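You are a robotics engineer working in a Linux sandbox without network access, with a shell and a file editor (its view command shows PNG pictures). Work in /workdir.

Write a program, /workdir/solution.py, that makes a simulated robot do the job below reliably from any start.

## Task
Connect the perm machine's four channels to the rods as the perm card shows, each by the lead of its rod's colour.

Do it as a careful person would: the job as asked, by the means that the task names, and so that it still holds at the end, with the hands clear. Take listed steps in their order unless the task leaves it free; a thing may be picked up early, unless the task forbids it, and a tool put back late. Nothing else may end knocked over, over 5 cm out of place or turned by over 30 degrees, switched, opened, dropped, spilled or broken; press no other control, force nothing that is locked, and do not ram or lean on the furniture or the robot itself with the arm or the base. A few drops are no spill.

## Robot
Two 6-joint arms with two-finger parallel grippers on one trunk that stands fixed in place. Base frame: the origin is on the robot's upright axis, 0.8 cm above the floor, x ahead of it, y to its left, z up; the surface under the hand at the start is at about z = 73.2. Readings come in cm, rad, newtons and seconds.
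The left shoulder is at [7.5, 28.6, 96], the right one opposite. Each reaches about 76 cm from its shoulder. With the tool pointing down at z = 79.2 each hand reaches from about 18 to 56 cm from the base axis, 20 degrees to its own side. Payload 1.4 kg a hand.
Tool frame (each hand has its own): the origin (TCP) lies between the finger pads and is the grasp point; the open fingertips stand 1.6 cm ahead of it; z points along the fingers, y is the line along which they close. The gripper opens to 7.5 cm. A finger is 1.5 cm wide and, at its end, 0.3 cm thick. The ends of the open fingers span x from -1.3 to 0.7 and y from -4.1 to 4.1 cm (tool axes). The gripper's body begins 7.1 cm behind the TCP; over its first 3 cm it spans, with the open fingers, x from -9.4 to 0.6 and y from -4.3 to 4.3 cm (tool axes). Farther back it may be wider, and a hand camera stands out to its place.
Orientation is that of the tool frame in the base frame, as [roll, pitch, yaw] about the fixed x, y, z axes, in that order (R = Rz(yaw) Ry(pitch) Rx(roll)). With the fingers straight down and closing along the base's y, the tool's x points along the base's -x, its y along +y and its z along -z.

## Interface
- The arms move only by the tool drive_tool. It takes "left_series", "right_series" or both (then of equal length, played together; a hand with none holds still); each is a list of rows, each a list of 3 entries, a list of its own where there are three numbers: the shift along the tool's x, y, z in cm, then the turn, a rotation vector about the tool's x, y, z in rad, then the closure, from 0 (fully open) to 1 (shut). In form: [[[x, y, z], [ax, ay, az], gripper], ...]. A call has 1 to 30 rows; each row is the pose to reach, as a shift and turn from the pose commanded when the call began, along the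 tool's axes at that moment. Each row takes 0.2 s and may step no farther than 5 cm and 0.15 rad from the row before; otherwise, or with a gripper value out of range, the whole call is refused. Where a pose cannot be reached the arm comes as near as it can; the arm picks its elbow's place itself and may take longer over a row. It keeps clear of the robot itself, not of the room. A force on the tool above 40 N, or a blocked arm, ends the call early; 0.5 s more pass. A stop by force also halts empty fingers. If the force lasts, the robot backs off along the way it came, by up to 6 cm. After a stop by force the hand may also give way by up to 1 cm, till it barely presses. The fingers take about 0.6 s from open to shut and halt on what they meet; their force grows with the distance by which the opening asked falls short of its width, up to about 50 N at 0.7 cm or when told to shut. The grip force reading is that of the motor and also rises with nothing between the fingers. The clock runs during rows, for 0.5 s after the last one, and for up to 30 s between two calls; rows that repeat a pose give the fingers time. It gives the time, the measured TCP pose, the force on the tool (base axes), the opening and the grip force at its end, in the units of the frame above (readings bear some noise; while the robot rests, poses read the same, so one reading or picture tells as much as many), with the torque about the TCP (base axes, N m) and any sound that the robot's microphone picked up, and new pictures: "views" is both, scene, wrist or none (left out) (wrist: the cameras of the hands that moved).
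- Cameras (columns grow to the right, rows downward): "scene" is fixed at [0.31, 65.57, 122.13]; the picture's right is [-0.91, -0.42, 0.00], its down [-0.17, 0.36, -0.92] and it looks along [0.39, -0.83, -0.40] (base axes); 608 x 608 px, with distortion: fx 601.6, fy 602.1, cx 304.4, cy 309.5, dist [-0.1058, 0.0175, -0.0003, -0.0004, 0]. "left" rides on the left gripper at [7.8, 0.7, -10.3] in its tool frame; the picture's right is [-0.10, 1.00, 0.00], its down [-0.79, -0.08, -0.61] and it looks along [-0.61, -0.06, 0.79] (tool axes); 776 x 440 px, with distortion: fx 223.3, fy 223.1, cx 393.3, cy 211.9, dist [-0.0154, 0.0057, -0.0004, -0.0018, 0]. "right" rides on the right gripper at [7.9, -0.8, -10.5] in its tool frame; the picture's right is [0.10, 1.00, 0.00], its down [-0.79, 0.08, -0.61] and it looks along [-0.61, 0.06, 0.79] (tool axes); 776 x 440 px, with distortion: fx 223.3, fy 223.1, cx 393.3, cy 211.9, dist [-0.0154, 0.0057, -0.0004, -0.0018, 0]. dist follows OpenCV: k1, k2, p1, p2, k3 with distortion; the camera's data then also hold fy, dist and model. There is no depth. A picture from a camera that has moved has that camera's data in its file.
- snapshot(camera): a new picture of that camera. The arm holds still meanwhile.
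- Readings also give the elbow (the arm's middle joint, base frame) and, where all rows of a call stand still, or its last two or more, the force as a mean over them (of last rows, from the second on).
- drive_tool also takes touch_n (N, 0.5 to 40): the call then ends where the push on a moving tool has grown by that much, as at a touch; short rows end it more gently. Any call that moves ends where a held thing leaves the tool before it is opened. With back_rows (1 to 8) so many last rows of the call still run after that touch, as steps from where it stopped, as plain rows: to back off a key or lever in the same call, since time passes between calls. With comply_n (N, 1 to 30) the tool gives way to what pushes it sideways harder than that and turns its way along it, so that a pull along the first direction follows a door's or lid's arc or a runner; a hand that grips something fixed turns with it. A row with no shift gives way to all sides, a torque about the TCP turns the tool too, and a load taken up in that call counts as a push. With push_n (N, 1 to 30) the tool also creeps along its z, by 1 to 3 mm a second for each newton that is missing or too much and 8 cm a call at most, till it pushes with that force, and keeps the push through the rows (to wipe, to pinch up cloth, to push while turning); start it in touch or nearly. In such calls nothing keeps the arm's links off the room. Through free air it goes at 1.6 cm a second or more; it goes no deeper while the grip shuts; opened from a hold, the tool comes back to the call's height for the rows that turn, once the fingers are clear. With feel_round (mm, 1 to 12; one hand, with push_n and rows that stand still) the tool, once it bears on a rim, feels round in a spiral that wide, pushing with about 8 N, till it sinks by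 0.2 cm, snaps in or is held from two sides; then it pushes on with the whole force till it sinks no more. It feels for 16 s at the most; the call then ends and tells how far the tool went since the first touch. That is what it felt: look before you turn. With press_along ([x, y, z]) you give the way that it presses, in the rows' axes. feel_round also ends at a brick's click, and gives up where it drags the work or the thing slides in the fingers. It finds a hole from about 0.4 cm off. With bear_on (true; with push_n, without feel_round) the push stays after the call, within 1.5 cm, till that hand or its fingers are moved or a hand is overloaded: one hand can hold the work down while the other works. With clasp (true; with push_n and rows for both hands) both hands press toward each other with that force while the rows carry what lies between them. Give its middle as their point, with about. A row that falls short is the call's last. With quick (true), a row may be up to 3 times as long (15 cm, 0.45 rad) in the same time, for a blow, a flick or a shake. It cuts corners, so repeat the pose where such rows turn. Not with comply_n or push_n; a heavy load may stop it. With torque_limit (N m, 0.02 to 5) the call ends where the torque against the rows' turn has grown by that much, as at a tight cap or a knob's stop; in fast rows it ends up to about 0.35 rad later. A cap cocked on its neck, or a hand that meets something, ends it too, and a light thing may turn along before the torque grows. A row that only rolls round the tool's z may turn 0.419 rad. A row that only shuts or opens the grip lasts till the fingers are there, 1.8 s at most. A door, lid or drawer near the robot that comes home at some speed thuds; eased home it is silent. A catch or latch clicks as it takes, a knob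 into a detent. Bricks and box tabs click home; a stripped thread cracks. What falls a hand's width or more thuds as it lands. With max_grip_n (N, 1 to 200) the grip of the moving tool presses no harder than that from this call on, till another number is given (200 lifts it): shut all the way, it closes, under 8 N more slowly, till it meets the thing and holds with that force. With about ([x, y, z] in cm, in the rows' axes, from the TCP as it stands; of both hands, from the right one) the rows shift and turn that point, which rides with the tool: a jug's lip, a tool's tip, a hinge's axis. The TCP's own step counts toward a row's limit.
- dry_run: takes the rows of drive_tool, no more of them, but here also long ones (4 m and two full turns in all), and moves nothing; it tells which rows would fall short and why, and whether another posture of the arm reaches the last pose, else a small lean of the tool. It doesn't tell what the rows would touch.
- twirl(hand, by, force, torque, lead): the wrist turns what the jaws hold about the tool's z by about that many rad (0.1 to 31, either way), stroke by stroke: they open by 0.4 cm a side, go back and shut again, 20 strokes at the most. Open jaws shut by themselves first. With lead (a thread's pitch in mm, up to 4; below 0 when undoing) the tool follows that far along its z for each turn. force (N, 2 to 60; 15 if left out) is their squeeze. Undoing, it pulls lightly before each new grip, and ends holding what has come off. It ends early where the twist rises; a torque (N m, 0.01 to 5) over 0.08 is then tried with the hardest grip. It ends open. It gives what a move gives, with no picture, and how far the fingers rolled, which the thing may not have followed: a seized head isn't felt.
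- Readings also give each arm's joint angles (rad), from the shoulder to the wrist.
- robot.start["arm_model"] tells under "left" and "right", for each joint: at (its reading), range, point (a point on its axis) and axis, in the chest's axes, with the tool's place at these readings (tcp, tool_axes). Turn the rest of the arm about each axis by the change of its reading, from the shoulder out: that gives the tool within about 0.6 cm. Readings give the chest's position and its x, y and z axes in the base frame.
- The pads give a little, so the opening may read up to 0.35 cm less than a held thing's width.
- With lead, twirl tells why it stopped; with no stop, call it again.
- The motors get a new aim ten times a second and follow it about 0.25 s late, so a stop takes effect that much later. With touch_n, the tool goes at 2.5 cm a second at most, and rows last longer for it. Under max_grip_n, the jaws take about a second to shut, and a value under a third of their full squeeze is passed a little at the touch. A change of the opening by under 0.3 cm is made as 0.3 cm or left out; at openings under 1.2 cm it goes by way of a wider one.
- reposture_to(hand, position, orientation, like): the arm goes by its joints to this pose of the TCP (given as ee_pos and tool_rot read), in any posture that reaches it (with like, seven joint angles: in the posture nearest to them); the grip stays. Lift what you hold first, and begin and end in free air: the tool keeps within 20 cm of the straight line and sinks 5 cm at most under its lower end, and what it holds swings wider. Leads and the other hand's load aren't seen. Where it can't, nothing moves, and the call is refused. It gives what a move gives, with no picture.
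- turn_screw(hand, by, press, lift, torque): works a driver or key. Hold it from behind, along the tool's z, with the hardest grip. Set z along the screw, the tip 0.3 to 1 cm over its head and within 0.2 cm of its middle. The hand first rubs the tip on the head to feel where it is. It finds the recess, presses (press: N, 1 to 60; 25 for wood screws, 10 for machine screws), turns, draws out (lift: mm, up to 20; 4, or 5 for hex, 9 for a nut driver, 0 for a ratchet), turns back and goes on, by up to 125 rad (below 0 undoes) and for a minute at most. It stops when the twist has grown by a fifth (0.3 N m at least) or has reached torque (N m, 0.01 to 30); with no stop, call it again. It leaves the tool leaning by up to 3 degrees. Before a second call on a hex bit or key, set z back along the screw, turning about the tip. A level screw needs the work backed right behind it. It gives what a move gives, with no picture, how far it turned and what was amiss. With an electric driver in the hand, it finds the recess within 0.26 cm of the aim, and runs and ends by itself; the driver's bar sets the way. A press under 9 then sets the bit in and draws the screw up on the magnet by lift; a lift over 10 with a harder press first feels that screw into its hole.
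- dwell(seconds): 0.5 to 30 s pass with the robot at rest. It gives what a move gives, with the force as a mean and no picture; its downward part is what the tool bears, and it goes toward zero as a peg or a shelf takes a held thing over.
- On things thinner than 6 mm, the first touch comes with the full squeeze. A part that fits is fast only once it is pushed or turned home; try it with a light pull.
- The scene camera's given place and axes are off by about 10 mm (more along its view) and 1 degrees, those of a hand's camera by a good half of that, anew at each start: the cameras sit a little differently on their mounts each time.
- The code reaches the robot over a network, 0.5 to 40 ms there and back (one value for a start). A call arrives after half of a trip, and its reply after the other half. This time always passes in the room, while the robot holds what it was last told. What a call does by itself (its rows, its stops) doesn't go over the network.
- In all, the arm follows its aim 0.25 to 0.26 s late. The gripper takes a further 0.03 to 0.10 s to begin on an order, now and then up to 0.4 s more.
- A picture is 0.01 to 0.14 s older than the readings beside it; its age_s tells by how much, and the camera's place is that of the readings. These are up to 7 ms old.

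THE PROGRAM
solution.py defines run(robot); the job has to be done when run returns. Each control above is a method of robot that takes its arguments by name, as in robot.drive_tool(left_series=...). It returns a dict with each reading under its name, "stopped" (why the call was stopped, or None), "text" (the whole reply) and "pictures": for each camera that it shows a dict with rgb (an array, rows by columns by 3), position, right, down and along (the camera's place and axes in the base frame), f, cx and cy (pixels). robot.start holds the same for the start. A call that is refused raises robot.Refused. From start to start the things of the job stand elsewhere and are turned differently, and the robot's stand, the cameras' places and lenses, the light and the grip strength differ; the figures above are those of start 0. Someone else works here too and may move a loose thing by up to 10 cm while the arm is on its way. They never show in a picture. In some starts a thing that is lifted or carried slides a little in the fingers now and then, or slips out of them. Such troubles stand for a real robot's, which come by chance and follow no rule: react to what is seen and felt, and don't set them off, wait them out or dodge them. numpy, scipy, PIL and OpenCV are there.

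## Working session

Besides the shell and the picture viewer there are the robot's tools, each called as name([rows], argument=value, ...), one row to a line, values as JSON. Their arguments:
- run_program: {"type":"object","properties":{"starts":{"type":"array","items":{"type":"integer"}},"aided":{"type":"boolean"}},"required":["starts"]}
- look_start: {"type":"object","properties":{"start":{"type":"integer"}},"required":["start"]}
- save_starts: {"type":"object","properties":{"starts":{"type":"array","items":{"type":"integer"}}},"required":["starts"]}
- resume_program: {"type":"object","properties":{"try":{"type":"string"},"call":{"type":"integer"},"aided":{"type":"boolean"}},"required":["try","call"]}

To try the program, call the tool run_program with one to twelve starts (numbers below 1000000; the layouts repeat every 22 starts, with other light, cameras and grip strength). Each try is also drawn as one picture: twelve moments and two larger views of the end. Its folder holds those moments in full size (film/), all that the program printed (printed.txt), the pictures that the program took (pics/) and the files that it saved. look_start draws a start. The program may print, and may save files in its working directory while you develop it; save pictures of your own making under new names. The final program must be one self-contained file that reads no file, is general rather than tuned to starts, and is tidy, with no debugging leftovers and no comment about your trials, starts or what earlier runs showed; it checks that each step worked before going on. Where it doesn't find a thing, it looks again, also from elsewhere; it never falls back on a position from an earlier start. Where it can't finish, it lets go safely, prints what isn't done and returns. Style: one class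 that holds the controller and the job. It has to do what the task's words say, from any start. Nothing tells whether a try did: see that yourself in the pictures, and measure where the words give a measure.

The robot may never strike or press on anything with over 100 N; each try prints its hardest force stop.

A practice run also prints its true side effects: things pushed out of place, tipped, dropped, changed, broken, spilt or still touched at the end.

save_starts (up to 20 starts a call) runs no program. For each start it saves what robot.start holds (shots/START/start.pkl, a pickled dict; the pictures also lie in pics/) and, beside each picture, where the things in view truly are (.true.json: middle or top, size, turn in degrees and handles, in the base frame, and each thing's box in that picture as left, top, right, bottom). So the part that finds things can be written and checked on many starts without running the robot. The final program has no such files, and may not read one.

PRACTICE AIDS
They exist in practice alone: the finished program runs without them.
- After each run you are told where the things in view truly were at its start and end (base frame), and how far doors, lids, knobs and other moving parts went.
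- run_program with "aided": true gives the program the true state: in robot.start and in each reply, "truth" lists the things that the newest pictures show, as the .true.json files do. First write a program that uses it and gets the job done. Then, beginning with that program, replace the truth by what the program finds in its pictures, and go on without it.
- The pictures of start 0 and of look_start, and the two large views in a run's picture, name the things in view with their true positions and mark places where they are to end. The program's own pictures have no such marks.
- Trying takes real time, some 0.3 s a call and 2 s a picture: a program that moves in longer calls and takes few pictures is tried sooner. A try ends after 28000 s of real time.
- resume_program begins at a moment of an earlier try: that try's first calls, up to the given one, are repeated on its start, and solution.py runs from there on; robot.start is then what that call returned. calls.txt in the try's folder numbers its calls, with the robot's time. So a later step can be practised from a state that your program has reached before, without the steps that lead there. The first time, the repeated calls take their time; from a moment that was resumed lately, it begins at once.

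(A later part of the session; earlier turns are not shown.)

View /workdir/v/a.png

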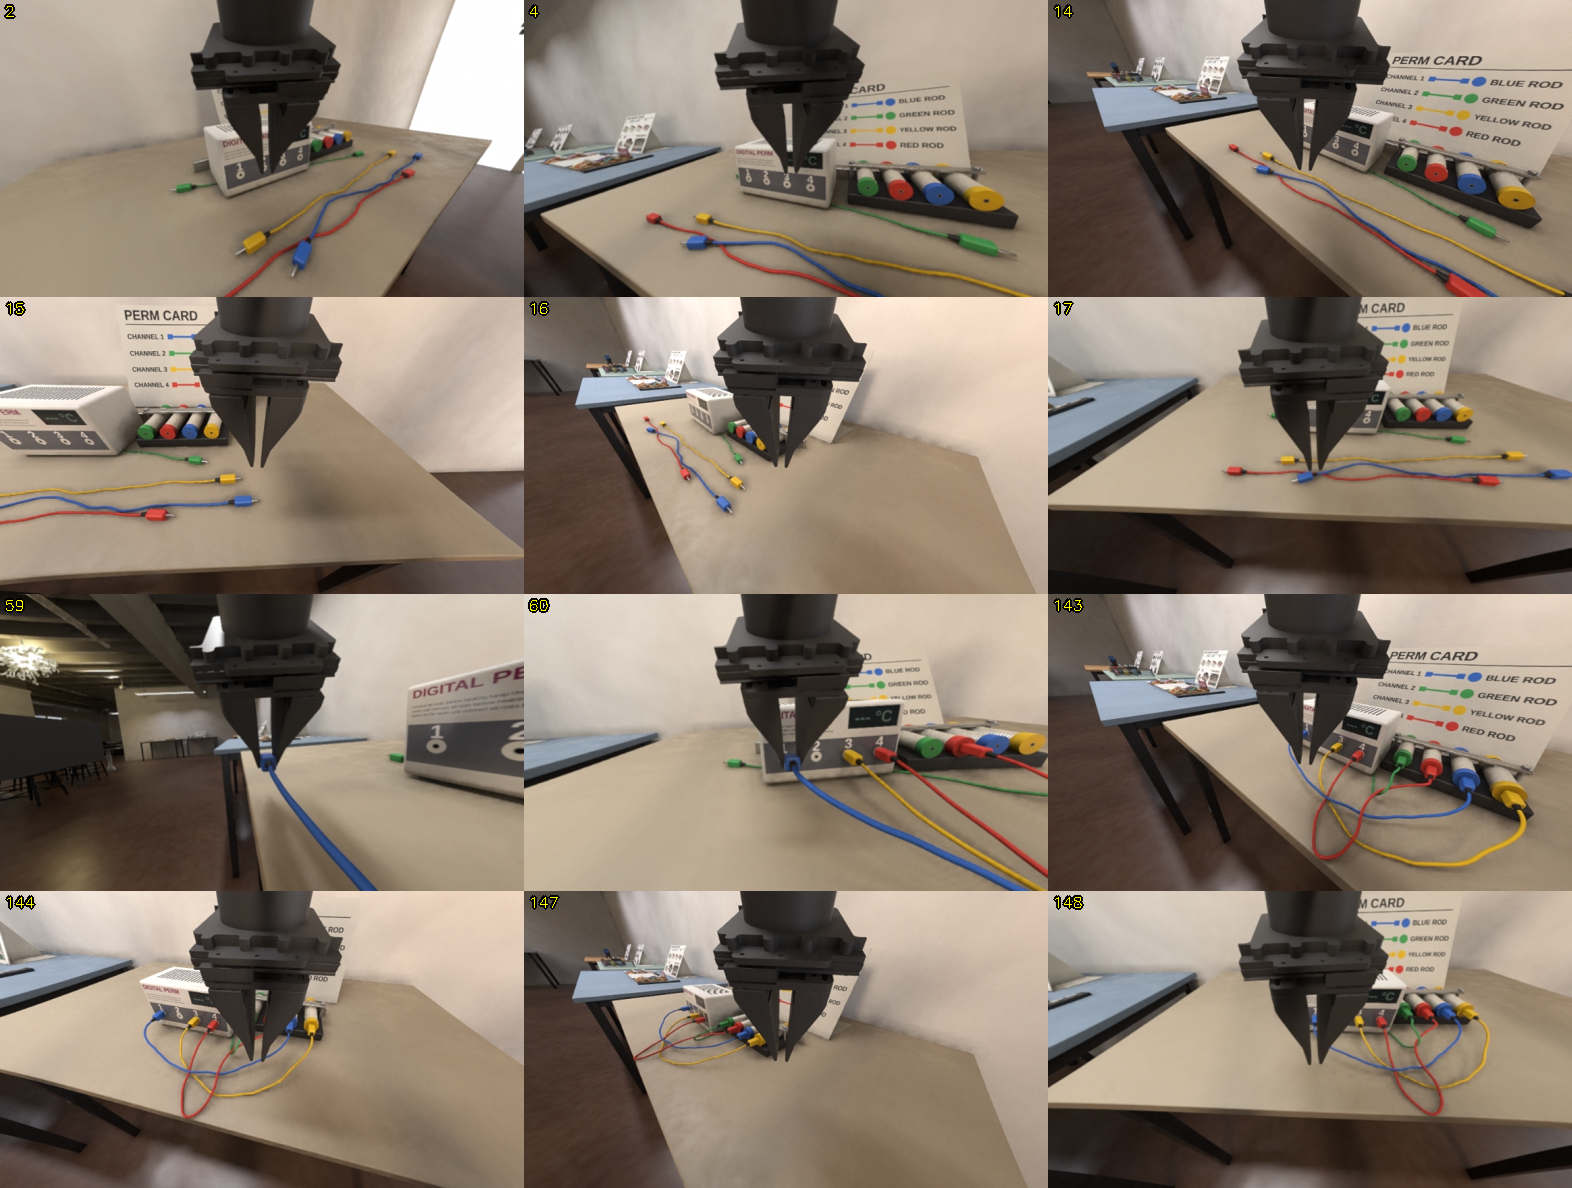

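```bash
cd /workdir; ls; ls src dev; wc -l src/*; cat src/00_head* src/10_arm* src/15_travel*
```

```text
dev
pics
runs
shots
solution.py
src
src_v1
start0
v
dev:
base.py
cal.py
e1.py
e2.py
e3.py
ed.py
fing.py
geo.py
kin.py
mk.py
mounts.pkl
obs.pkl
off.py
pushes.py
reach.py
steps.py
t1.py
t10.py
t11.py
t12.py
t13.py
t14.py
t15.py
t16.py
t17.py
t18.py
t2.py
t3.py
t4.py
t5.py
t6.py
t7.py
t8.py
t9.py
u.py
vis.py
wrap.py
x1.py
x2.py
x3.py

src:
00_head.py
10_arm.py
15_travel.py
20_filter.py
30_pictures.py
40_leads.py
50_survey.py
60_plan.py
70_handle.py
80_job.py
  180 src/00_head.py
  161 src/10_arm.py
   60 src/15_travel.py
   93 src/20_filter.py
  235 src/30_pictures.py
   81 src/40_leads.py
   76 src/50_survey.py
  122 src/60_plan.py
  242 src/70_handle.py
   50 src/80_job.py
 1300 total
"""Wire the perm machine's four channels to the rods as the perm card shows.

Lengths are in cm. A pose is (origin, axes). The hand frame sits at the TCP with z from the
fingertips to the wrist and x away from the camera. The machine's and the holder's frames sit
under the middle of their fronts with x along the sockets; a plug's sits in the middle of its
body with x along its pin.

One Kalman filter holds the arms' joint errors, the camera mounts, the table's height and the
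poses of the things. It is fed by fitting the things' outlines to the hand cameras' pictures.
"""
import itertools
from types import SimpleNamespace

import cv2
import numpy as np
from scipy import ndimage
from scipy.spatial.transform import Rotation

SIDE = {"left": 1, "right": -1}
COLOURS = ("red", "green", "blue", "yellow")
TONES = {"light": (.33, .33, .33), "dark": (-.33, -.33, -.33), "red": (.8, -1., 0.),
         "green": (-.9, 1., 0.), "blue": (-.8, 0., 1.), "yellow": (.35, .45, -1.)}
UNITS = ("machine", "holder")

# The parts.
UNIT_HEIGHT = {"machine": 11.7, "holder": 6.7}
UNIT_WIDTH, UNIT_DEPTH = 20.6, 12.
SOCKETS = np.array([(0, y, 4.05) for y in (7.2, 2.4, -2.4, -7.2)])
RING_RADIUS, CAP_RADIUS, CAP_DEPTH = .81, 1.59, 1.31
BAND = ((-9.97, 9.97), (1.89, 6.62))
DISPLAY = ((-9.44, -2.10), (7.90, 10.88))
PLUG_HALF = np.array([1.36, .68, .68])
PLUG_ROUNDING, PIN, BOOT, CORD = .28, 1.38, 1.08, 42.

# The hand. FINGER_EDGE is a finger's outline as its camera sees it, y from the pad outward.
TOOL_TO_HAND = np.diag([-1., 1., -1.])
FINGER_EDGE = np.array([(-.65, 2.26, 5.4), (-.63, 2.18, 4.62), (-.63, .68, 1.02), (-.64, .21, -1.63),
                        (-.54, -.03, -1.76), (.68, -.07, -1.56), (3.97, .09, 2.2)])
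FINGER = np.array([(x, y, z) for x, thick, z in [
    (-.6, .3, -1.75), (.7, .3, -1.56), (-.63, .7, 1), (-.63, 1.5, 3), (-.65, 2.3, 5.4), (1.9, .6, -.4),
    (3.2, .9, .9), (5.2, 1.5, 2.3), (7.3, 2, 3.6), (9.4, 2.3, 4.8)] for y in (0, thick)])
HOUSING = np.array([(x, side * y, z) for side in (1, -1) for x, y, z in [
    (0, 4.5, 7), (4.5, 4.5, 7), (9.4, 4.5, 7), (9.4, 0, 7), (0, 4.5, 10), (9.4, 4.5, 10),
    (-9.3, 2.2, 9), (-6.5, 2.2, 11), (-10.5, 2.2, 11.5), (1, 3, 15), (9, 5, 13), (11, 5, 18), (2, 4, 24)]])
FULL_OPENING, GRASP_OPENING, HELD_OPENING = 7.5, 2.7, 1.3
WORK_TILT = 45

# The arm, from the shoulder out.
JOINTS = [0, 1, 3, 4, 5, 6]
STIFFNESS = np.array([80., 80., 80., 10., 10., 10.])
FLEX = np.array([.001, .001, .001, .009, .009, .009])
BACKLASH = np.array([.0028, 0, 0, 0, .001, .001])
PLAY = np.array([.0025, .0015, .001, .0015, .0025, .0025])

# Where each quantity lies in the filter's state.
SLOTS = {name: slice(6 * i, 6 * i + 6) for i, name in enumerate(
    [(kind, hand) for hand in SIDE for kind in ("offset", "play", "mount")]
    + ["machine", "holder", "plug", "held"])}
TABLE = 6 * len(SLOTS)
UP = np.array([0., 0., 1.])
WIDE_SEARCH = (7, 6, 5, 4, 3, 2, 2)
LYING_SPREAD = (1., 1., .15, .3, .06, .1)


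def turn(vector):
    return cv2.Rodrigues(np.array(vector, float))[0]


def turn_vector(axes):
    return Rotation.from_matrix(axes).as_rotvec()


def axes_of(yaw, pitch=0., roll=0.):
    return turn([0, 0, yaw]) @ turn([0, pitch, 0]) @ turn([roll, 0, 0])


def compose(a, b):
    return a[0] + a[1] @ b[0], a[1] @ b[1]


def invert(a):
    return -a[1].T @ a[0], a[1].T


def place(pose, points):
    return np.asarray(points, float) @ pose[1].T + pose[0]


def lattice(*axes):
    return np.array(list(itertools.product(*axes)), float)


def norm(vectors):
    return np.linalg.norm(vectors, axis=-1)


def disc(centre, radius):
    angles = np.linspace(0, 2 * np.pi, 32, endpoint=False)
    return centre + radius * np.c_[0 * angles, np.cos(angles), np.sin(angles)]


def rounded_box(half, radius):
    ways = lattice(*[(0, .5, 1)] * 3)
    ways = ways[ways.max(1) == 1]
    corner = half - radius + radius * ways / norm(ways)[:, None]
    return np.vstack([corner * signs for signs in lattice(*[(-1, 1)] * 3)])


def box_distance(points, low, high):
    beyond = np.maximum(low - points, points - high)
    return norm(np.maximum(beyond, 0)) + np.minimum(beyond.max(-1), 0)


def shifted(pose, shift):
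    return pose[0] + shift, pose[1]


def heading(pose):
    return np.arctan2(pose[1][1, 0], pose[1][0, 0])


def level(pose):
    return pose[0], axes_of(heading(pose))


def grip(tilt, backward=False, lean=0):
    """The hand's pose in the frame of a lying plug, with the fingertips just off the table."""
    axes, lean = axes_of(np.pi * backward, -np.radians(tilt)), np.radians(lean)
    tips = FINGER[[0, 2]] @ axes.T
    height = (.15 - PLUG_HALF[2] + 1.1 * abs(np.sin(lean))) / np.cos(lean) - tips[:, 2].min()
    return compose((np.zeros(3), axes_of(0, 0, lean)), (np.array([-tips[:, 0].mean(), 0, height]), axes))


def sample(image, pixels):
    pixels = np.asarray(pixels, np.float32)
    grid = pixels.reshape(-1, *pixels.shape[-2:])
    values = cv2.remap(image, grid[..., 0], grid[..., 1], cv2.INTER_LINEAR)
    return values.reshape(pixels.shape[:-1] + image.shape[2:])


PLUG_BODY = rounded_box(PLUG_HALF, PLUG_ROUNDING)
PLUG_BOOT = np.vstack([disc([-PLUG_HALF[0], 0, 0], .42), disc([-PLUG_HALF[0] - BOOT, 0, 0], .3)])
CAP = np.vstack([disc([x, 0, 0], CAP_RADIUS) for x in (0, CAP_DEPTH)])
PIN_TIP = np.array([PLUG_HALF[0] + PIN, 0, 0])
HOME_DEPTH = 1.2
PUSHES = ((12, 2.5), (15, 2.5), (18, 2.5), (20, 3), (21, 3), (22, 3), (24, 3.5), (26, 3.5), (28, 3.5))  # N, degrees
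CELL = .2
TABLE_GRID = np.stack(np.meshgrid(np.arange(14, 80, CELL), np.arange(-64, 64, CELL), 0), -1)[:, :, 0]


class Trouble(Exception):
    """A step didn't work."""


class PermJob:
    """The controller and the job."""

    def __init__(self, robot):
        self.robot = robot
        self.reading = robot.start
        self.arms = {hand: self.build_arm(hand) for hand in SIDE}
        self.state = np.zeros(TABLE + 1)
        self.covariance = np.zeros((TABLE + 1, TABLE + 1))
        self.state[TABLE], self.covariance[TABLE, TABLE] = 74., 1.5 ** 2
        for hand in SIDE:
            self.assume(("offset", hand), 0, [.02, .03, .03, .045, .04, .06])
            self.assume(("play", hand), 0, PLAY)
            self.assume(("mount", hand), 0, [.4, .4, .8, .008, .008, .008])
        self.known = set()
        self.card = None
        self.rods = None
        self.seated = {}
        self.holding = None
        self.at_work = set(SIDE)
        self.colour = None
        self.loose = []
        self.cords = None
        self.sounds = ""
        self.attempts = []

    # ------------------------------------------------------------------ kinematics

    def build_arm(self, hand):
        start = self.robot.start
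        model, picture = start["arm_model"][hand], start["pictures"][hand]
        chest = np.array(start["chest position"], float)
        axes = np.array(model["axis"], float)[JOINTS]
        tool = Rotation.from_matrix(np.array(model["tool_axes"]).T).as_matrix()
        rest = chest + model["tcp"], tool @ TOOL_TO_HAND
        lens = np.array([picture[way] for way in ("right", "down", "along")]).T
        camera = np.array(picture["position"], float), Rotation.from_matrix(lens).as_matrix()
        angles = np.array(model["at"], float)[JOINTS]
        return SimpleNamespace(
            zero=angles, rest=rest, limits=np.array(model["range"], float)[JOINTS].T,
            points=chest + np.array(model["point"])[JOINTS], axes=axes / norm(axes)[:, None],
            camera=compose(invert(rest), camera), command=angles.copy(), closure=0., grey=np.ones(3),
            sag=np.zeros(6), load=np.zeros(6), lash=np.zeros(6),
            friction=np.array([.008, .02, .016, .013, .014, .008]))

    def links(self, hand, angles):
        """The hand's pose, and a point on each joint's axis and its direction."""
        arm = self.arms[hand]
        moved, points, axes = (np.zeros(3), np.eye(3)), [], []
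        for point, axis, change in zip(arm.points, arm.axes, angles - arm.zero):
            points.append(moved[0] + moved[1] @ point)
            axes.append(moved[1] @ axis)
            step = turn(axis * change)
            moved = compose(moved, (point - step @ point, step))
        return compose(moved, arm.rest), np.array(points), np.array(axes)

    def jacobian(self, hand, angles, at=(0, 0, 0)):
        pose, points, axes = self.links(hand, angles)
        return np.vstack([np.cross(axes, place(pose, at) - points).T, axes.T])

    def motors(self, hand):
        return np.array(self.reading[hand + "_joint angles"], float)[JOINTS]

    def droop(self, hand, angles):
        """How far each joint lies from its motor, by backlash, the arm's weight and its push."""
        pose, points, axes = self.links(hand, angles)
        masses = np.array([0, 1.5, 1., .45, .4, .75])
        middles = np.vstack([(points[:-1] + points[1:]) / 2, place(pose, [4, 0, 9])])
        weight = [-.0981 * masses[i:] @ np.cross(axes[i], middles[i:] - points[i])[:, 2] for i in range(6)]
        return self.arms[hand].lash + FLEX * (weight - .75 * self.arms[hand].load)

    def joint_error(self, hand, state):
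        return state[SLOTS["offset", hand]] + state[SLOTS["play", hand]]

    def true_angles(self, hand, motors=None):
        motors = self.motors(hand) if motors is None else motors
        return motors + self.droop(hand, motors) + self.joint_error(hand, self.state)

    def hand_pose(self, hand, motors=None):
        return self.links(hand, self.true_angles(hand, motors))[0]

    def reach(self, hand, pose, seed=None, margin=.04):
        """Motor angles that truly put the hand at a pose, or None."""
        arm = self.arms[hand]
        if seed is None:
            outward = pose[0] - arm.points[0]
            bearing = np.arctan2(outward[1], outward[0])
            across = axes_of(-bearing) @ pose[1][:, 1]
            roll = np.arctan2(-across[0], across[1])
            seed = np.array([-SIDE[hand] * bearing, .7, 1.8, .3, 1.57, SIDE[hand] * roll])
        low, high = arm.limits[0] + margin, arm.limits[1] - margin
        motors = np.clip(seed, low, high)
        error = self.true_angles(hand, motors) - motors
        for _ in range(16):
            at, points, axes = self.links(hand, motors + error)
            miss = np.r_[pose[0] - at[0], 20 * turn_vector(pose[1] @ at[1].T)]
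            if norm(miss) < .005:
                return motors
            slopes = np.c_[np.cross(axes, at[0] - points), 20 * axes]
            step = np.linalg.solve(slopes @ slopes.T + .1 * np.eye(6), slopes @ miss)
            motors = np.clip(motors + step * min(1, .5 / abs(step).max()), low, high)
        return None

    # ------------------------------------------------------------------ motion

    def take(self, reply):
        """Keep a reply's readings; a joint that has moved may lie anywhere in its play."""
        before = {hand: self.motors(hand) for hand in SIDE}
        self.reading = reply
        self.sounds += str(reply.get("heard") or "")
        for hand in SIDE:
            kept = np.exp(-abs(self.motors(hand) - before[hand]) / .01 - .02)
            slot = SLOTS["play", hand]
            self.state[slot] *= kept
            self.covariance[slot] *= kept[:, None]
            self.covariance[:, slot] *= kept
            self.loosen(("play", hand), PLAY * np.sqrt(1 - kept ** 2))

    def drive(self, hand, commands, hold=0):
        """Send joint commands, one a row. False if the robot cut them short."""
        arm = self.arms[hand]
        rows, last = [], arm.command
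        for command in list(commands) + [commands[-1]] * hold:
            shift, axes = compose(invert(self.links(hand, last)[0]), self.links(hand, command)[0])
            count = int(max(norm(shift) / 4.5, norm(turn_vector(axes)) / .135)) + 1
            rows += list(np.linspace(last, command, count + 1)[1:])
            last = command
        while rows:
            origin, series = invert(self.links(hand, arm.command)[0]), []
            while rows and len(series) < 30 and (not series or norm(series[-1][1]) < 2.5):
                arm.command = rows.pop(0)
                shift, axes = compose(origin, self.links(hand, arm.command)[0])
                series.append([(TOOL_TO_HAND @ shift).tolist(),
                               (TOOL_TO_HAND @ turn_vector(axes)).tolist(), arm.closure])
            self.take(self.robot.drive_tool(**{hand + "_series": series}))
            if self.reading["stopped"] or "out of reach" in self.reading["text"]:
                arm.command, arm.load = self.motors(hand), np.zeros(6)
                return False
        return True

    def follow(self, hand, path, hold=4, learn=True, bias=0.):
        """Take the motors along a path, leading each by its friction and backlash."""
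        arm = self.arms[hand]
        last, way, run, commands = self.motors(hand), np.zeros(6), np.zeros(6), []
        slack = arm.lash
        for angles in path:
            step, last = angles - last, angles
            run = np.where(step * run > 0, run + step, np.where(step == 0, run, step))
            way = np.clip(way + step / .0015, -1, 1)
            arm.lash = np.clip(arm.lash - 2 * step, -BACKLASH, BACKLASH)
            commands.append(angles + slack - arm.lash + arm.sag + way * arm.friction)
        if not self.drive(hand, np.array(commands) + bias, hold):
            return False
        if learn and hold > 2:
            short = np.clip(last + slack - arm.lash - self.motors(hand), -.008, .008) * (abs(run) > .02)
            arm.sag += .2 * short
            arm.friction = np.clip(arm.friction + .2 * short * way, .002, .06)
        return True

    def line(self, hand, start, pose, speed):
        """Motor angles along a straight line that eases to its end, or None."""
        begin = self.hand_pose(hand, start)
        shift, spin = pose[0] - begin[0], turn_vector(pose[1] @ begin[1].T)
        count = int(max(norm(shift) / (.2 * speed), norm(spin) / .09)) + 2
        path = [start]
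        for part in np.sin(np.linspace(0, np.pi / 2, count + 1)[1:]):
            path.append(self.reach(hand, (begin[0] + part * shift, turn(part * spin) @ begin[1]), path[-1], .01))
            if path[-1] is None:
                return None
        return path[1:]

    def slide(self, hand, pose, speed=6., hold=4, learn=True):
        path = self.line(hand, self.motors(hand), pose, speed)
        return path is not None and self.follow(hand, path, hold, learn)

    @staticmethod
    def swing(start, goal):
        count = int(abs(goal - start).max() / .08) + 3
        return [start + part * (goal - start) for part in np.sin(np.linspace(0, np.pi / 2, count)[1:]) ** 2]

    def set_opening(self, hand, opening, hold=4):
        self.arms[hand].closure = float(1 - opening / FULL_OPENING)
        return self.drive(hand, [self.arms[hand].command], hold)

    def opening(self, hand):
        return self.reading[hand + "_width"]

    def hand_points(self, opening, loaded=False):
        finger = FINGER + [0, opening / 2, 0]
        plug = place(self.pose("held"), lattice((-2.5, 0, PIN_TIP[0]), (-.6, .6), (-.6, .6)))
        return np.vstack([finger, finger * [1, -1, 1], HOUSING] + [plug] * loaded)

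    def clearance(self, points):
        """How far points stay from the units, the seated plugs, the card and the robot's trunk."""
        gaps = [box_distance(points, np.array([-20, -36, 0]), np.array([14, 36, 93])).min()]
        for unit in self.known:
            boxes = [self.unit_box(unit)[[0, -1]]]
            boxes += [SOCKETS[index] + [(-4.5, -.7, -4), (0, .7, .7)] for name, index in self.seated if name == unit]
            if unit == "holder":
                boxes.append(np.array([(15, -26, 0), (45, 26, 28)]))
            local = place(invert(self.pose(unit)), points)
            gaps += [box_distance(local, *box).min() for box in boxes]
        return min(gaps)

    def route(self, hand, start, goal):
        """A way between two postures that keeps clear of things, or None."""
        points = self.hand_points(self.opening(hand), self.holding == hand)
        ends = [self.hand_pose(hand, motors) for motors in (start, goal)]
        for lift, back in ((7.5, 0), (8, 5), (12, 0), (12, 8), (17, 0), (17, 8), (22, 3)):
            legs = []
            for motors, pose in zip((start, goal), ends):
                rise = max(0, self.state[TABLE] + lift - pose[0][2])
                shift = np.array([-np.clip(pose[0][0] - 34, 0, back), 0, rise])
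                legs.append(self.line(hand, motors, shifted(pose, shift), 10) if norm(shift) > .5 else [motors])
            if None in legs:
                continue
            path = legs[0] + self.swing(legs[0][-1], legs[1][-1]) + legs[1][-2::-1] + [goal]
            poses = [ends[0]] + [self.hand_pose(hand, motors) for motors in path]
            gaps = np.array([min(self.clearance(cloud), cloud[:, 2].min() - self.state[TABLE] - 1.5)
                             for cloud in (place(pose, points) for pose in poses)])
            places = np.array([pose[0] for pose in poses])
            wanted = np.minimum(*(gaps[end] - .3 + .2 * norm(places - places[end]) for end in (0, -1)))
            if (gaps > np.minimum(wanted, 2)).all():
                return path
        return None

    def travel(self, hand, pose, hold=4):
        """Take a hand to a pose, with the other one out of its way."""
        goal = self.reach(hand, pose)
        if goal is None:
            return False
        for other in self.at_work - {hand}:
            self.park(other)
        self.at_work.add(hand)
        path = self.route(hand, self.motors(hand), goal)
        return path is not None and self.follow(hand, path, hold)

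    def park(self, hand):
        goal = self.reach(hand, (np.array([28, 50 * SIDE[hand], 99]), axes_of(0, -.15)))
        for _ in range(3):
            path = self.route(hand, self.motors(hand), goal)
            if path is not None and self.follow(hand, path, 0):
                self.at_work.discard(hand)
                return
            self.slide(hand, shifted(self.hand_pose(hand), [-2, 0, 4]))
        raise Trouble(f"the {hand} hand can't get out of the way")
```

```bash
cd /workdir; cat src/20_filter* src/30_pictures*
```

```text
    # ------------------------------------------------------------------ the filter

    def assume(self, name, values, spread):
        slot = SLOTS[name]
        self.state[slot] = values
        self.covariance[slot] = 0
        self.covariance[:, slot] = 0
        self.loosen(name, spread)

    def loosen(self, name, spread):
        self.covariance[SLOTS[name], SLOTS[name]] += np.diag(np.square(spread))

    def assume_pose(self, name, pose, spread):
        origin = pose[0] - (0 if name == "held" else self.state[TABLE] * UP)
        self.assume(name, np.r_[origin, Rotation.from_matrix(pose[1]).as_euler("ZYX")], spread)

    def pose(self, name, state=None):
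        """A thing's pose in the base frame; that of the held plug in the hand frame."""
        state = self.state if state is None else state
        values = state[SLOTS[name]]
        return values[:3] + (0 if name == "held" else state[TABLE] * UP), axes_of(*values[3:])

    def camera(self, shot, frame=None, state=None):
        """The pose of a shot's camera in a thing's frame, the hand's, or the base frame."""
        state = self.state if state is None else state
        mount = state[SLOTS["mount", shot.hand]]
        pose = compose(self.arms[shot.hand].camera, (mount[:3], turn(mount[3:])))
        if frame not in ("hand", "held"):
            pose = compose(self.links(shot.hand, shot.angles + self.joint_error(shot.hand, state))[0], pose)
        return pose if frame in (None, "hand") else compose(invert(self.pose(frame, state)), pose)

    def sensitivity(self, shot, frame, state):
        """How the camera shifts and turns in that frame with each entry of the state."""
        origin, axes = self.camera(shot, frame, state)
        slopes = np.zeros((6, len(state)))
        names = [("mount", shot.hand)] + [frame] * (frame != "hand")
        if frame not in ("hand", "held"):
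            names.append(("offset", shot.hand))
        for i in np.r_[(TABLE, *(SLOTS[name] for name in names))]:
            moved = self.camera(shot, frame, state + 1e-5 * (np.arange(len(state)) == i))
            spin = moved[1] @ axes.T
            slopes[:, i] = np.r_[moved[0] - origin, spin[2, 1], spin[0, 2], spin[1, 0]] / 1e-5
        slopes[:, SLOTS["play", shot.hand]] = slopes[:, SLOTS["offset", shot.hand]]
        return slopes

    def correct(self, shot, frame, state, points, normals, offsets, weights):
        """One Kalman step on how far model points lie off in the picture, along their normals."""
        camera = self.camera(shot, frame, state)
        here = self.project(shot, camera, points)
        pull = np.stack([((self.project(shot, camera, points + 1e-3 * way) - here) * normals).sum(1) / 1e-3
                         for way in np.eye(3)], 1)
        rows = -np.c_[pull, np.cross(points - camera[0], pull)]
        slopes = self.sensitivity(shot, frame, state)
        information = rows.T @ (rows * weights[:, None]) @ slopes
        spread = self.covariance @ slopes.T
        gain = spread @ np.linalg.inv(np.eye(6) + information @ spread)
        covariance = self.covariance - gain @ information @ self.covariance
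        change = gain @ (rows.T @ (weights * offsets) + information @ (state - self.state))
        moved = slopes @ change
        surprise = moved @ np.linalg.solve(slopes @ spread + 1e-10 * np.eye(6), moved)
        return self.state + change, (covariance + covariance.T) / 2, surprise

    def explain(self, shot, frame, points, pixels):
        """The likeliest state that puts points of a thing near these pixels."""
        guess = self.state
        for _ in range(4):
            miss = pixels - self.project(shot, self.camera(shot, frame, guess), points)
            guess = self.correct(shot, frame, guess, np.repeat(points, 2, 0), np.tile(np.eye(2), (len(points), 1)),
                                 miss.ravel(), np.full(miss.size, .3))[0]
        return guess

    def fit(self, shot, frame, state=None, radii=(5, 4, 3, 2, 2)):
        """Fit a thing's outlines to a shot's edges; nothing is kept until the fit is accepted."""
        state = self.state if state is None else state
        result = SimpleNamespace(match=0., surprise=0., count=0)
        for radius in radii:
            camera = self.camera(shot, frame, state)
            points, normals, tones, noise = self.outlines(shot, frame, state)
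            if len(points) < 12:
                return SimpleNamespace(match=0., surprise=0., count=0)
            offsets, found = self.find_edges(shot, self.project(shot, camera, points), normals, tones, radius)
            weights = found / (1 + (offsets / (.45 * radius)) ** 2) ** 2 / noise ** 2
            state, covariance, surprise = self.correct(shot, frame, state, points, normals, offsets, weights)
            result = SimpleNamespace(state=state, covariance=covariance, surprise=surprise, count=len(points),
                                     match=np.mean(found & (abs(offsets) < np.maximum(1, 1.3 * noise))))
        return result

    def accept(self, result, match=.65, surprise=40):
        if result.match < match or result.surprise > surprise:
            return False
        self.state, self.covariance = result.state, result.covariance
        return True

    # ------------------------------------------------------------------ pictures

    def look(self, hand):
        """A new picture, white-balanced on the grey gripper."""
        picture = self.robot.snapshot(camera=hand)["pictures"][hand]
        motors = self.motors(hand)
        shot = SimpleNamespace(
            hand=hand, angles=motors + self.droop(hand, motors), opening=self.opening(hand),
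            rgb=np.asarray(picture["rgb"], np.float32), holding=self.holding == hand, backdrop=None,
            focal=np.array([picture["f"], picture.get("fy", picture["f"])]),
            centre=np.array([picture["cx"], picture["cy"]]), dist=np.array(picture.get("dist", np.zeros(5))))
        housing = lattice([-.6], np.linspace(-2.5, 2.5, 30), np.linspace(6.5, 8, 10))
        grey = self.arms[hand].grey
        grey += sample(shot.rgb, self.project(shot, self.camera(shot, "hand"), housing)).mean(0)
        shot.rgb = shot.rgb * np.clip(grey.mean() / grey, .75, 1.35).astype(np.float32)
        shot.smooth = cv2.GaussianBlur(shot.rgb, (0, 0), 1.2)
        shot.masks = self.colour_masks(cv2.GaussianBlur(shot.rgb, (0, 0), .6))
        return shot

    @staticmethod
    def project(shot, camera, points):
        seen = (points - camera[0]) @ camera[1]
        depth = np.maximum(seen[..., 2], .3)
        x, y = seen[..., 0] / depth, seen[..., 1] / depth
        k1, k2, p1, p2, k3 = shot.dist
        square = np.minimum(x * x + y * y, 6)
        gain = 1 + square * (k1 + square * (k2 + square * k3)) + np.clip(2 * (p1 * y + p2 * x), -.1, .1)
        return np.stack([x * gain + p2 * square, y * gain + p1 * square], -1) * shot.focal + shot.centre

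    @staticmethod
    def colour_masks(rgb):
        hue, strength, value = np.moveaxis(cv2.cvtColor(rgb, cv2.COLOR_RGB2HSV), -1, 0)
        masks = {"red": (strength > .52) & ((hue < 14) | (hue > 335)),
                 "yellow": (strength > .58) & (hue > 30) & (hue < 66),
                 "green": (strength > .33) & (hue > 85) & (hue < 165),
                 "blue": (strength > .42) & (hue > 200) & (hue < 245)}
        return {colour: np.float32(mask & (value > 28)) for colour, mask in masks.items()}

    def clear_view(self, shot, frame=None, state=None, units=False):
        """Where the view of a thing isn't blocked by the hand, by plugs or by the units."""
        solids = []
        if frame != "hand":
            camera, half = self.camera(shot, "hand", state), shot.opening / 2
            wide = max(4.5, half + 2.3)
            solids += [(camera, lattice((-.7, 1.2), (-wide, wide), (5.2, 6))),
                       (camera, lattice((0, 6), (-4.5, 4.5), (6, 12)))]
            if frame != "held":
                finger = np.vstack([FINGER_EDGE, [(7, 0, 5.4), (-.6, 0, 5.4), (-.6, 0, 1)]]) + [0, half, 0]
                solids += [(camera, finger[part] * [1, side, 1]) for side in (1, -1)
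                           for part in ([0, 1, 2, 6, 7, 8, 9], [2, 3, 4, 5, 6, 9])]
        if frame not in ("hand", "plug", "held"):
            cameras = [self.camera(shot, "held", state)] * shot.holding
            cameras += [compose(invert(self.seat(index)), self.camera(shot, unit, state))
                        for unit, index in self.seated]
            solids += [(camera, part) for camera in cameras for part in (PLUG_BODY, PLUG_BOOT)]
        if units:
            solids += [(self.camera(shot, unit, state), self.unit_box(unit)) for unit in self.known]
        clear = np.ones(shot.rgb.shape[:2], np.uint8)
        for camera, points in solids:
            points = points[(points - camera[0]) @ camera[1][:, 2] > .5]
            if len(points) > 2:
                cv2.fillConvexPoly(clear, cv2.convexHull(np.int32(self.project(shot, camera, points).round())), 0)
        return cv2.erode(clear, np.ones((5, 5), np.uint8)).astype(np.float32)

    @staticmethod
    def seat(index, gap=0.):
        """The pose, in its unit, of a plug that lacks `gap` of being home."""
        return SOCKETS[index] - [PLUG_HALF[0] + gap, 0, 0], np.eye(3)

    @staticmethod
    def unit_box(unit):
        return lattice((0, UNIT_DEPTH), (-UNIT_WIDTH / 2, UNIT_WIDTH / 2), (0, UNIT_HEIGHT[unit]))

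    def solids(self, shot, frame, camera):
        """A thing's parts as (points, tone inside, error of an edge in pixels, test for edges that count).

        Glossy faces lose their colour at a grazing angle, so of a part seen end on only the near end counts.
        """
        def end_on(point):
            return (point - camera[0])[0] > .9 * norm(point - camera[0])

        if frame == "machine":
            return ([(disc(socket, RING_RADIUS), TONES["light"], .6, None) for socket in SOCKETS]
                    + [(lattice([0], *panel), TONES["dark"], .8, None) for panel in (BAND, DISPLAY)])
        if frame == "holder":
            return [(CAP + socket, TONES[colour], 1., (lambda x, y, z: x < .2) if end_on(socket) else None)
                    for socket, colour in zip(SOCKETS, self.rods)]
        tone = TONES[self.colour]
        if camera[0][0] > -.7 * norm(camera[0]):
            return [(PLUG_BODY, tone, .9, None)]
        reach = -.9 if end_on(0) else 2
        parts = [(PLUG_BODY, tone, .9, lambda x, y, z: (x < reach) & ((z > -.4) | (abs(y) > .4))),
                 (PLUG_BOOT[:32], np.subtract(TONES["dark"], tone), .9, lambda x, y, z: z > -.1)]
        if frame == "held" and shot.backdrop and end_on(0):
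            tone = TONES["light"] if shot.backdrop == "holder" else tone
            parts.append((PLUG_BODY, tone, .7, lambda x, y, z: (x > 0) & (z > .5) & (abs(y) < .45)))
        return parts

    def shapes(self, shot, frame, camera):
        """The same, with each part's points cut down to the corners of its outline."""
        if frame == "hand":
            edge = FINGER_EDGE + [0, shot.opening / 2, 0]
            return [(corners, TONES["dark"], 1.2, None) for corners in (edge[::-1], edge * [1, -1, 1])]
        shapes = []
        for points, *rest in self.solids(shot, frame, camera):
            rim = cv2.convexHull(np.float32(self.project(shot, camera, points)), returnPoints=False).ravel()
            shapes.append((points[np.r_[rim, rim[0]]], *rest))
        return shapes

    def outlines(self, shot, frame, state):
        """The visible points of those outlines, with their outward normals, tones and errors."""
        camera = self.camera(shot, frame, state)
        rows = []
        for corners, tone, noise, counts in self.shapes(shot, frame, camera):
            run = np.r_[0, np.cumsum(norm(np.diff(self.project(shot, camera, corners), axis=0)))]
            stops = np.linspace(1, run[-1] - 1, int(np.clip(run[-1] / 2, 16, 150)))
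            before, points, after = (np.stack([np.interp(stops + step, run, c) for c in corners.T], 1)
                                     for step in (-.7, 0, .7))
            along = self.project(shot, camera, after) - self.project(shot, camera, before)
            normals = along[:, ::-1] * [1, -1] / (norm(along)[:, None] + 1e-9)
            part = np.c_[points, normals, np.tile([*tone, noise], (len(points), 1))]
            rows.append(part[counts(*points.T)] if counts else part)
        rows = np.vstack(rows)
        pixels = self.project(shot, camera, rows[:, :3])
        visible = sample(self.clear_view(shot, frame, state), pixels) > .99
        for colour in COLOURS:
            if frame == "machine" or frame == "plug" and colour != self.colour:
                visible &= sample(shot.masks[colour], pixels - rows[:, 3:5]) < .3
        rows = rows[visible]
        return rows[:, :3], rows[:, 3:5], rows[:, 5:8], rows[:, 8]

    @staticmethod
    def find_edges(shot, pixels, normals, tones, radius):
        """How far along each normal the tone drops most steeply, and whether it drops at all."""
        steps = np.arange(-radius - 2, radius + 2.1, .5)
        profiles = sample(shot.rgb, pixels[:, None] + steps[:, None] * normals[:, None])
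        drops = -2 * ndimage.gaussian_filter1d((profiles * tones[:, None]).sum(2), 1.6, order=1, mode="nearest")
        peaks = (drops == ndimage.maximum_filter1d(drops, 3)) & (abs(steps) <= radius + .5)
        scores = peaks * drops * np.exp(-.5 * (steps / radius) ** 2)
        best = np.clip(scores.argmax(1), 1, len(steps) - 2)
        before, top, after = (drops[np.arange(len(best)), best + step] for step in (-1, 0, 1))
        offsets = steps[best] + .25 * (before - after) / np.minimum(before - 2 * top + after, -1e-6)
        found = (scores.max(1) > 0) & (top > max(2., .2 * np.median(top)))
        return np.where(found, offsets, 0), found

    def best_shift(self, shot, frame, shifts, gap=2.5):
        """The shift of a thing, in its own frame, that puts its outlines on the most contrast, and its score."""
        points, normals, tones, _ = self.outlines(shot, frame, self.state)
        if len(points) < 8:
            return np.zeros(3), 0.
        few = slice(None, None, len(points) // 60 + 1)
        pixels = self.project(shot, self.camera(shot, frame), points[few] + shifts[:, None])
        step = sample(shot.smooth, pixels - gap * normals[few]) - sample(shot.smooth, pixels + gap * normals[few])
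        scores = np.tanh((step * tones[few]).sum(2) / 50).mean(1)
        return shifts[scores.argmax()], scores.max()

    def calibrate_mount(self, shot):
        """Find how the camera sits on the hand from the open fingers."""
        lens = self.arms[shot.hand].camera[1]
        across = np.arange(-1.6, 1.61, .2)
        shift = self.best_shift(shot, "hand", lattice(across, across, np.arange(-3, 3.1, .3)) @ lens.T, 3)[0]
        guess = self.state.copy()
        guess[SLOTS["mount", shot.hand]][:3] -= shift @ lens
        return self.accept(self.fit(shot, "hand", guess), .8)

    # ------------------------------------------------------------------ machine, holder and card

    @staticmethod
    def front_pattern(unit, scale):
        """What a unit's front looks like, and the unit's points at the pattern's corners."""
        top = 11.45 if unit == "machine" else 6.65
        y, z = np.meshgrid(np.arange(10.3, -10.31, -1 / scale), np.arange(top, 1.05, -1 / scale))
        aside = abs(y[..., None] - SOCKETS[:, 1]).min(-1)
        radius = np.hypot(aside, z - SOCKETS[0, 2])
        pattern = 1. * (radius < CAP_RADIUS)
        if unit == "machine":
            pattern = np.ones_like(y)
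            for (ys, zs), shade in ((BAND, .45), (DISPLAY, .15), (((0, 9.8), (7.75, 10.95)), .8)):
                pattern[(y > ys[0]) & (y < ys[1]) & (z > zs[0]) & (z < zs[1])] = shade
            pattern[(aside < .4) & (z > 4.85) & (z < 6.35)] = .7
            pattern[radius < RING_RADIUS] = .9
        corners = lattice([0], y[0, [0, -1]], z[[0, -1], 0])
        return cv2.GaussianBlur(pattern.astype(np.float32), (0, 0), .6), corners

    def search_unit(self, shot, unit):
        """Find a unit anywhere before the robot by the pattern of its front."""
        scale = 2.5
        pattern, corners = self.front_pattern(unit, scale)
        image = shot.rgb.mean(2) / 128 if unit == "machine" else sum(shot.masks.values())
        image = cv2.GaussianBlur(image, (0, 0), 1)
        camera = self.camera(shot)
        y, z = np.meshgrid(np.arange(42, -42, -1 / scale), np.arange(19, -8, -1 / scale))
        spots = np.int32(lattice((0, pattern.shape[1] - 1), (0, pattern.shape[0] - 1)))
        grain = np.float32(np.indices(y.shape).sum(0) % 2 * .1)  # keeps blank areas from correlating
        hits = []
        for distance, yaw, roll in lattice(15 * 1.06 ** np.arange(22), (-.2, 0, .2), np.arange(-2, 3) * .06):
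            middle = np.array([camera[0][0] + distance, camera[0][1], self.state[TABLE]])
            plane = place((middle, axes_of(yaw, 0, roll)), np.stack([0 * y, y, z], -1))
            scores = cv2.matchTemplate(sample(image, self.project(shot, camera, plane)) + grain, pattern,
                                       cv2.TM_CCOEFF_NORMED)
            row, column = np.unravel_index(scores.argmax(), scores.shape)
            hits.append((scores[row, column], yaw, plane[row + spots[:, 1], column + spots[:, 0]]))
        saved = self.state.copy(), self.covariance.copy(), self.rods
        for _, yaw, spanned in sorted(hits, key=lambda hit: -hit[0])[:6]:
            self.assume(unit, [*spanned.mean(0)[:2], .02, yaw, 0, 0], [8, 8, .1, .3, .012, .01])
            guess = self.explain(shot, unit, corners, self.project(shot, camera, spanned))
            if unit == "holder" and saved[2] is None:
                caps = self.project(shot, self.camera(shot, unit, guess), np.array([disc(s, 1) for s in SOCKETS]))
                shares = np.array([sample(shot.masks[colour], caps).mean(1) for colour in COLOURS])
                self.rods = [COLOURS[i] for i in shares.argmax(0)]
                if len(set(self.rods)) < 4:
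                    continue
            result = self.fit(shot, unit, guess, WIDE_SEARCH)
            if result.count > 60 and self.accept(result, .75):
                self.known.add(unit)
                return True
        self.state, self.covariance, self.rods = saved
        return False

    def track_unit(self, shot, unit):
        """Refine a unit's pose, if it shows where it is thought to be or near there."""
        if unit not in self.known:
            return False
        result = self.fit(shot, unit)
        if result.count < 40:
            return False
        if self.accept(result, .8):
            return True
        across = np.arange(-4.2, 4.3, .3)
        shift = self.best_shift(shot, unit, lattice(np.arange(-3, 3.1), across, across))[0]
        corners = self.front_pattern(unit, 1)[1]
        guess = self.explain(shot, unit, corners, self.project(shot, self.camera(shot, unit), corners + shift))
        result = self.fit(shot, unit, guess, WIDE_SEARCH)
        return result.count >= 40 and self.accept(result, .68)
```

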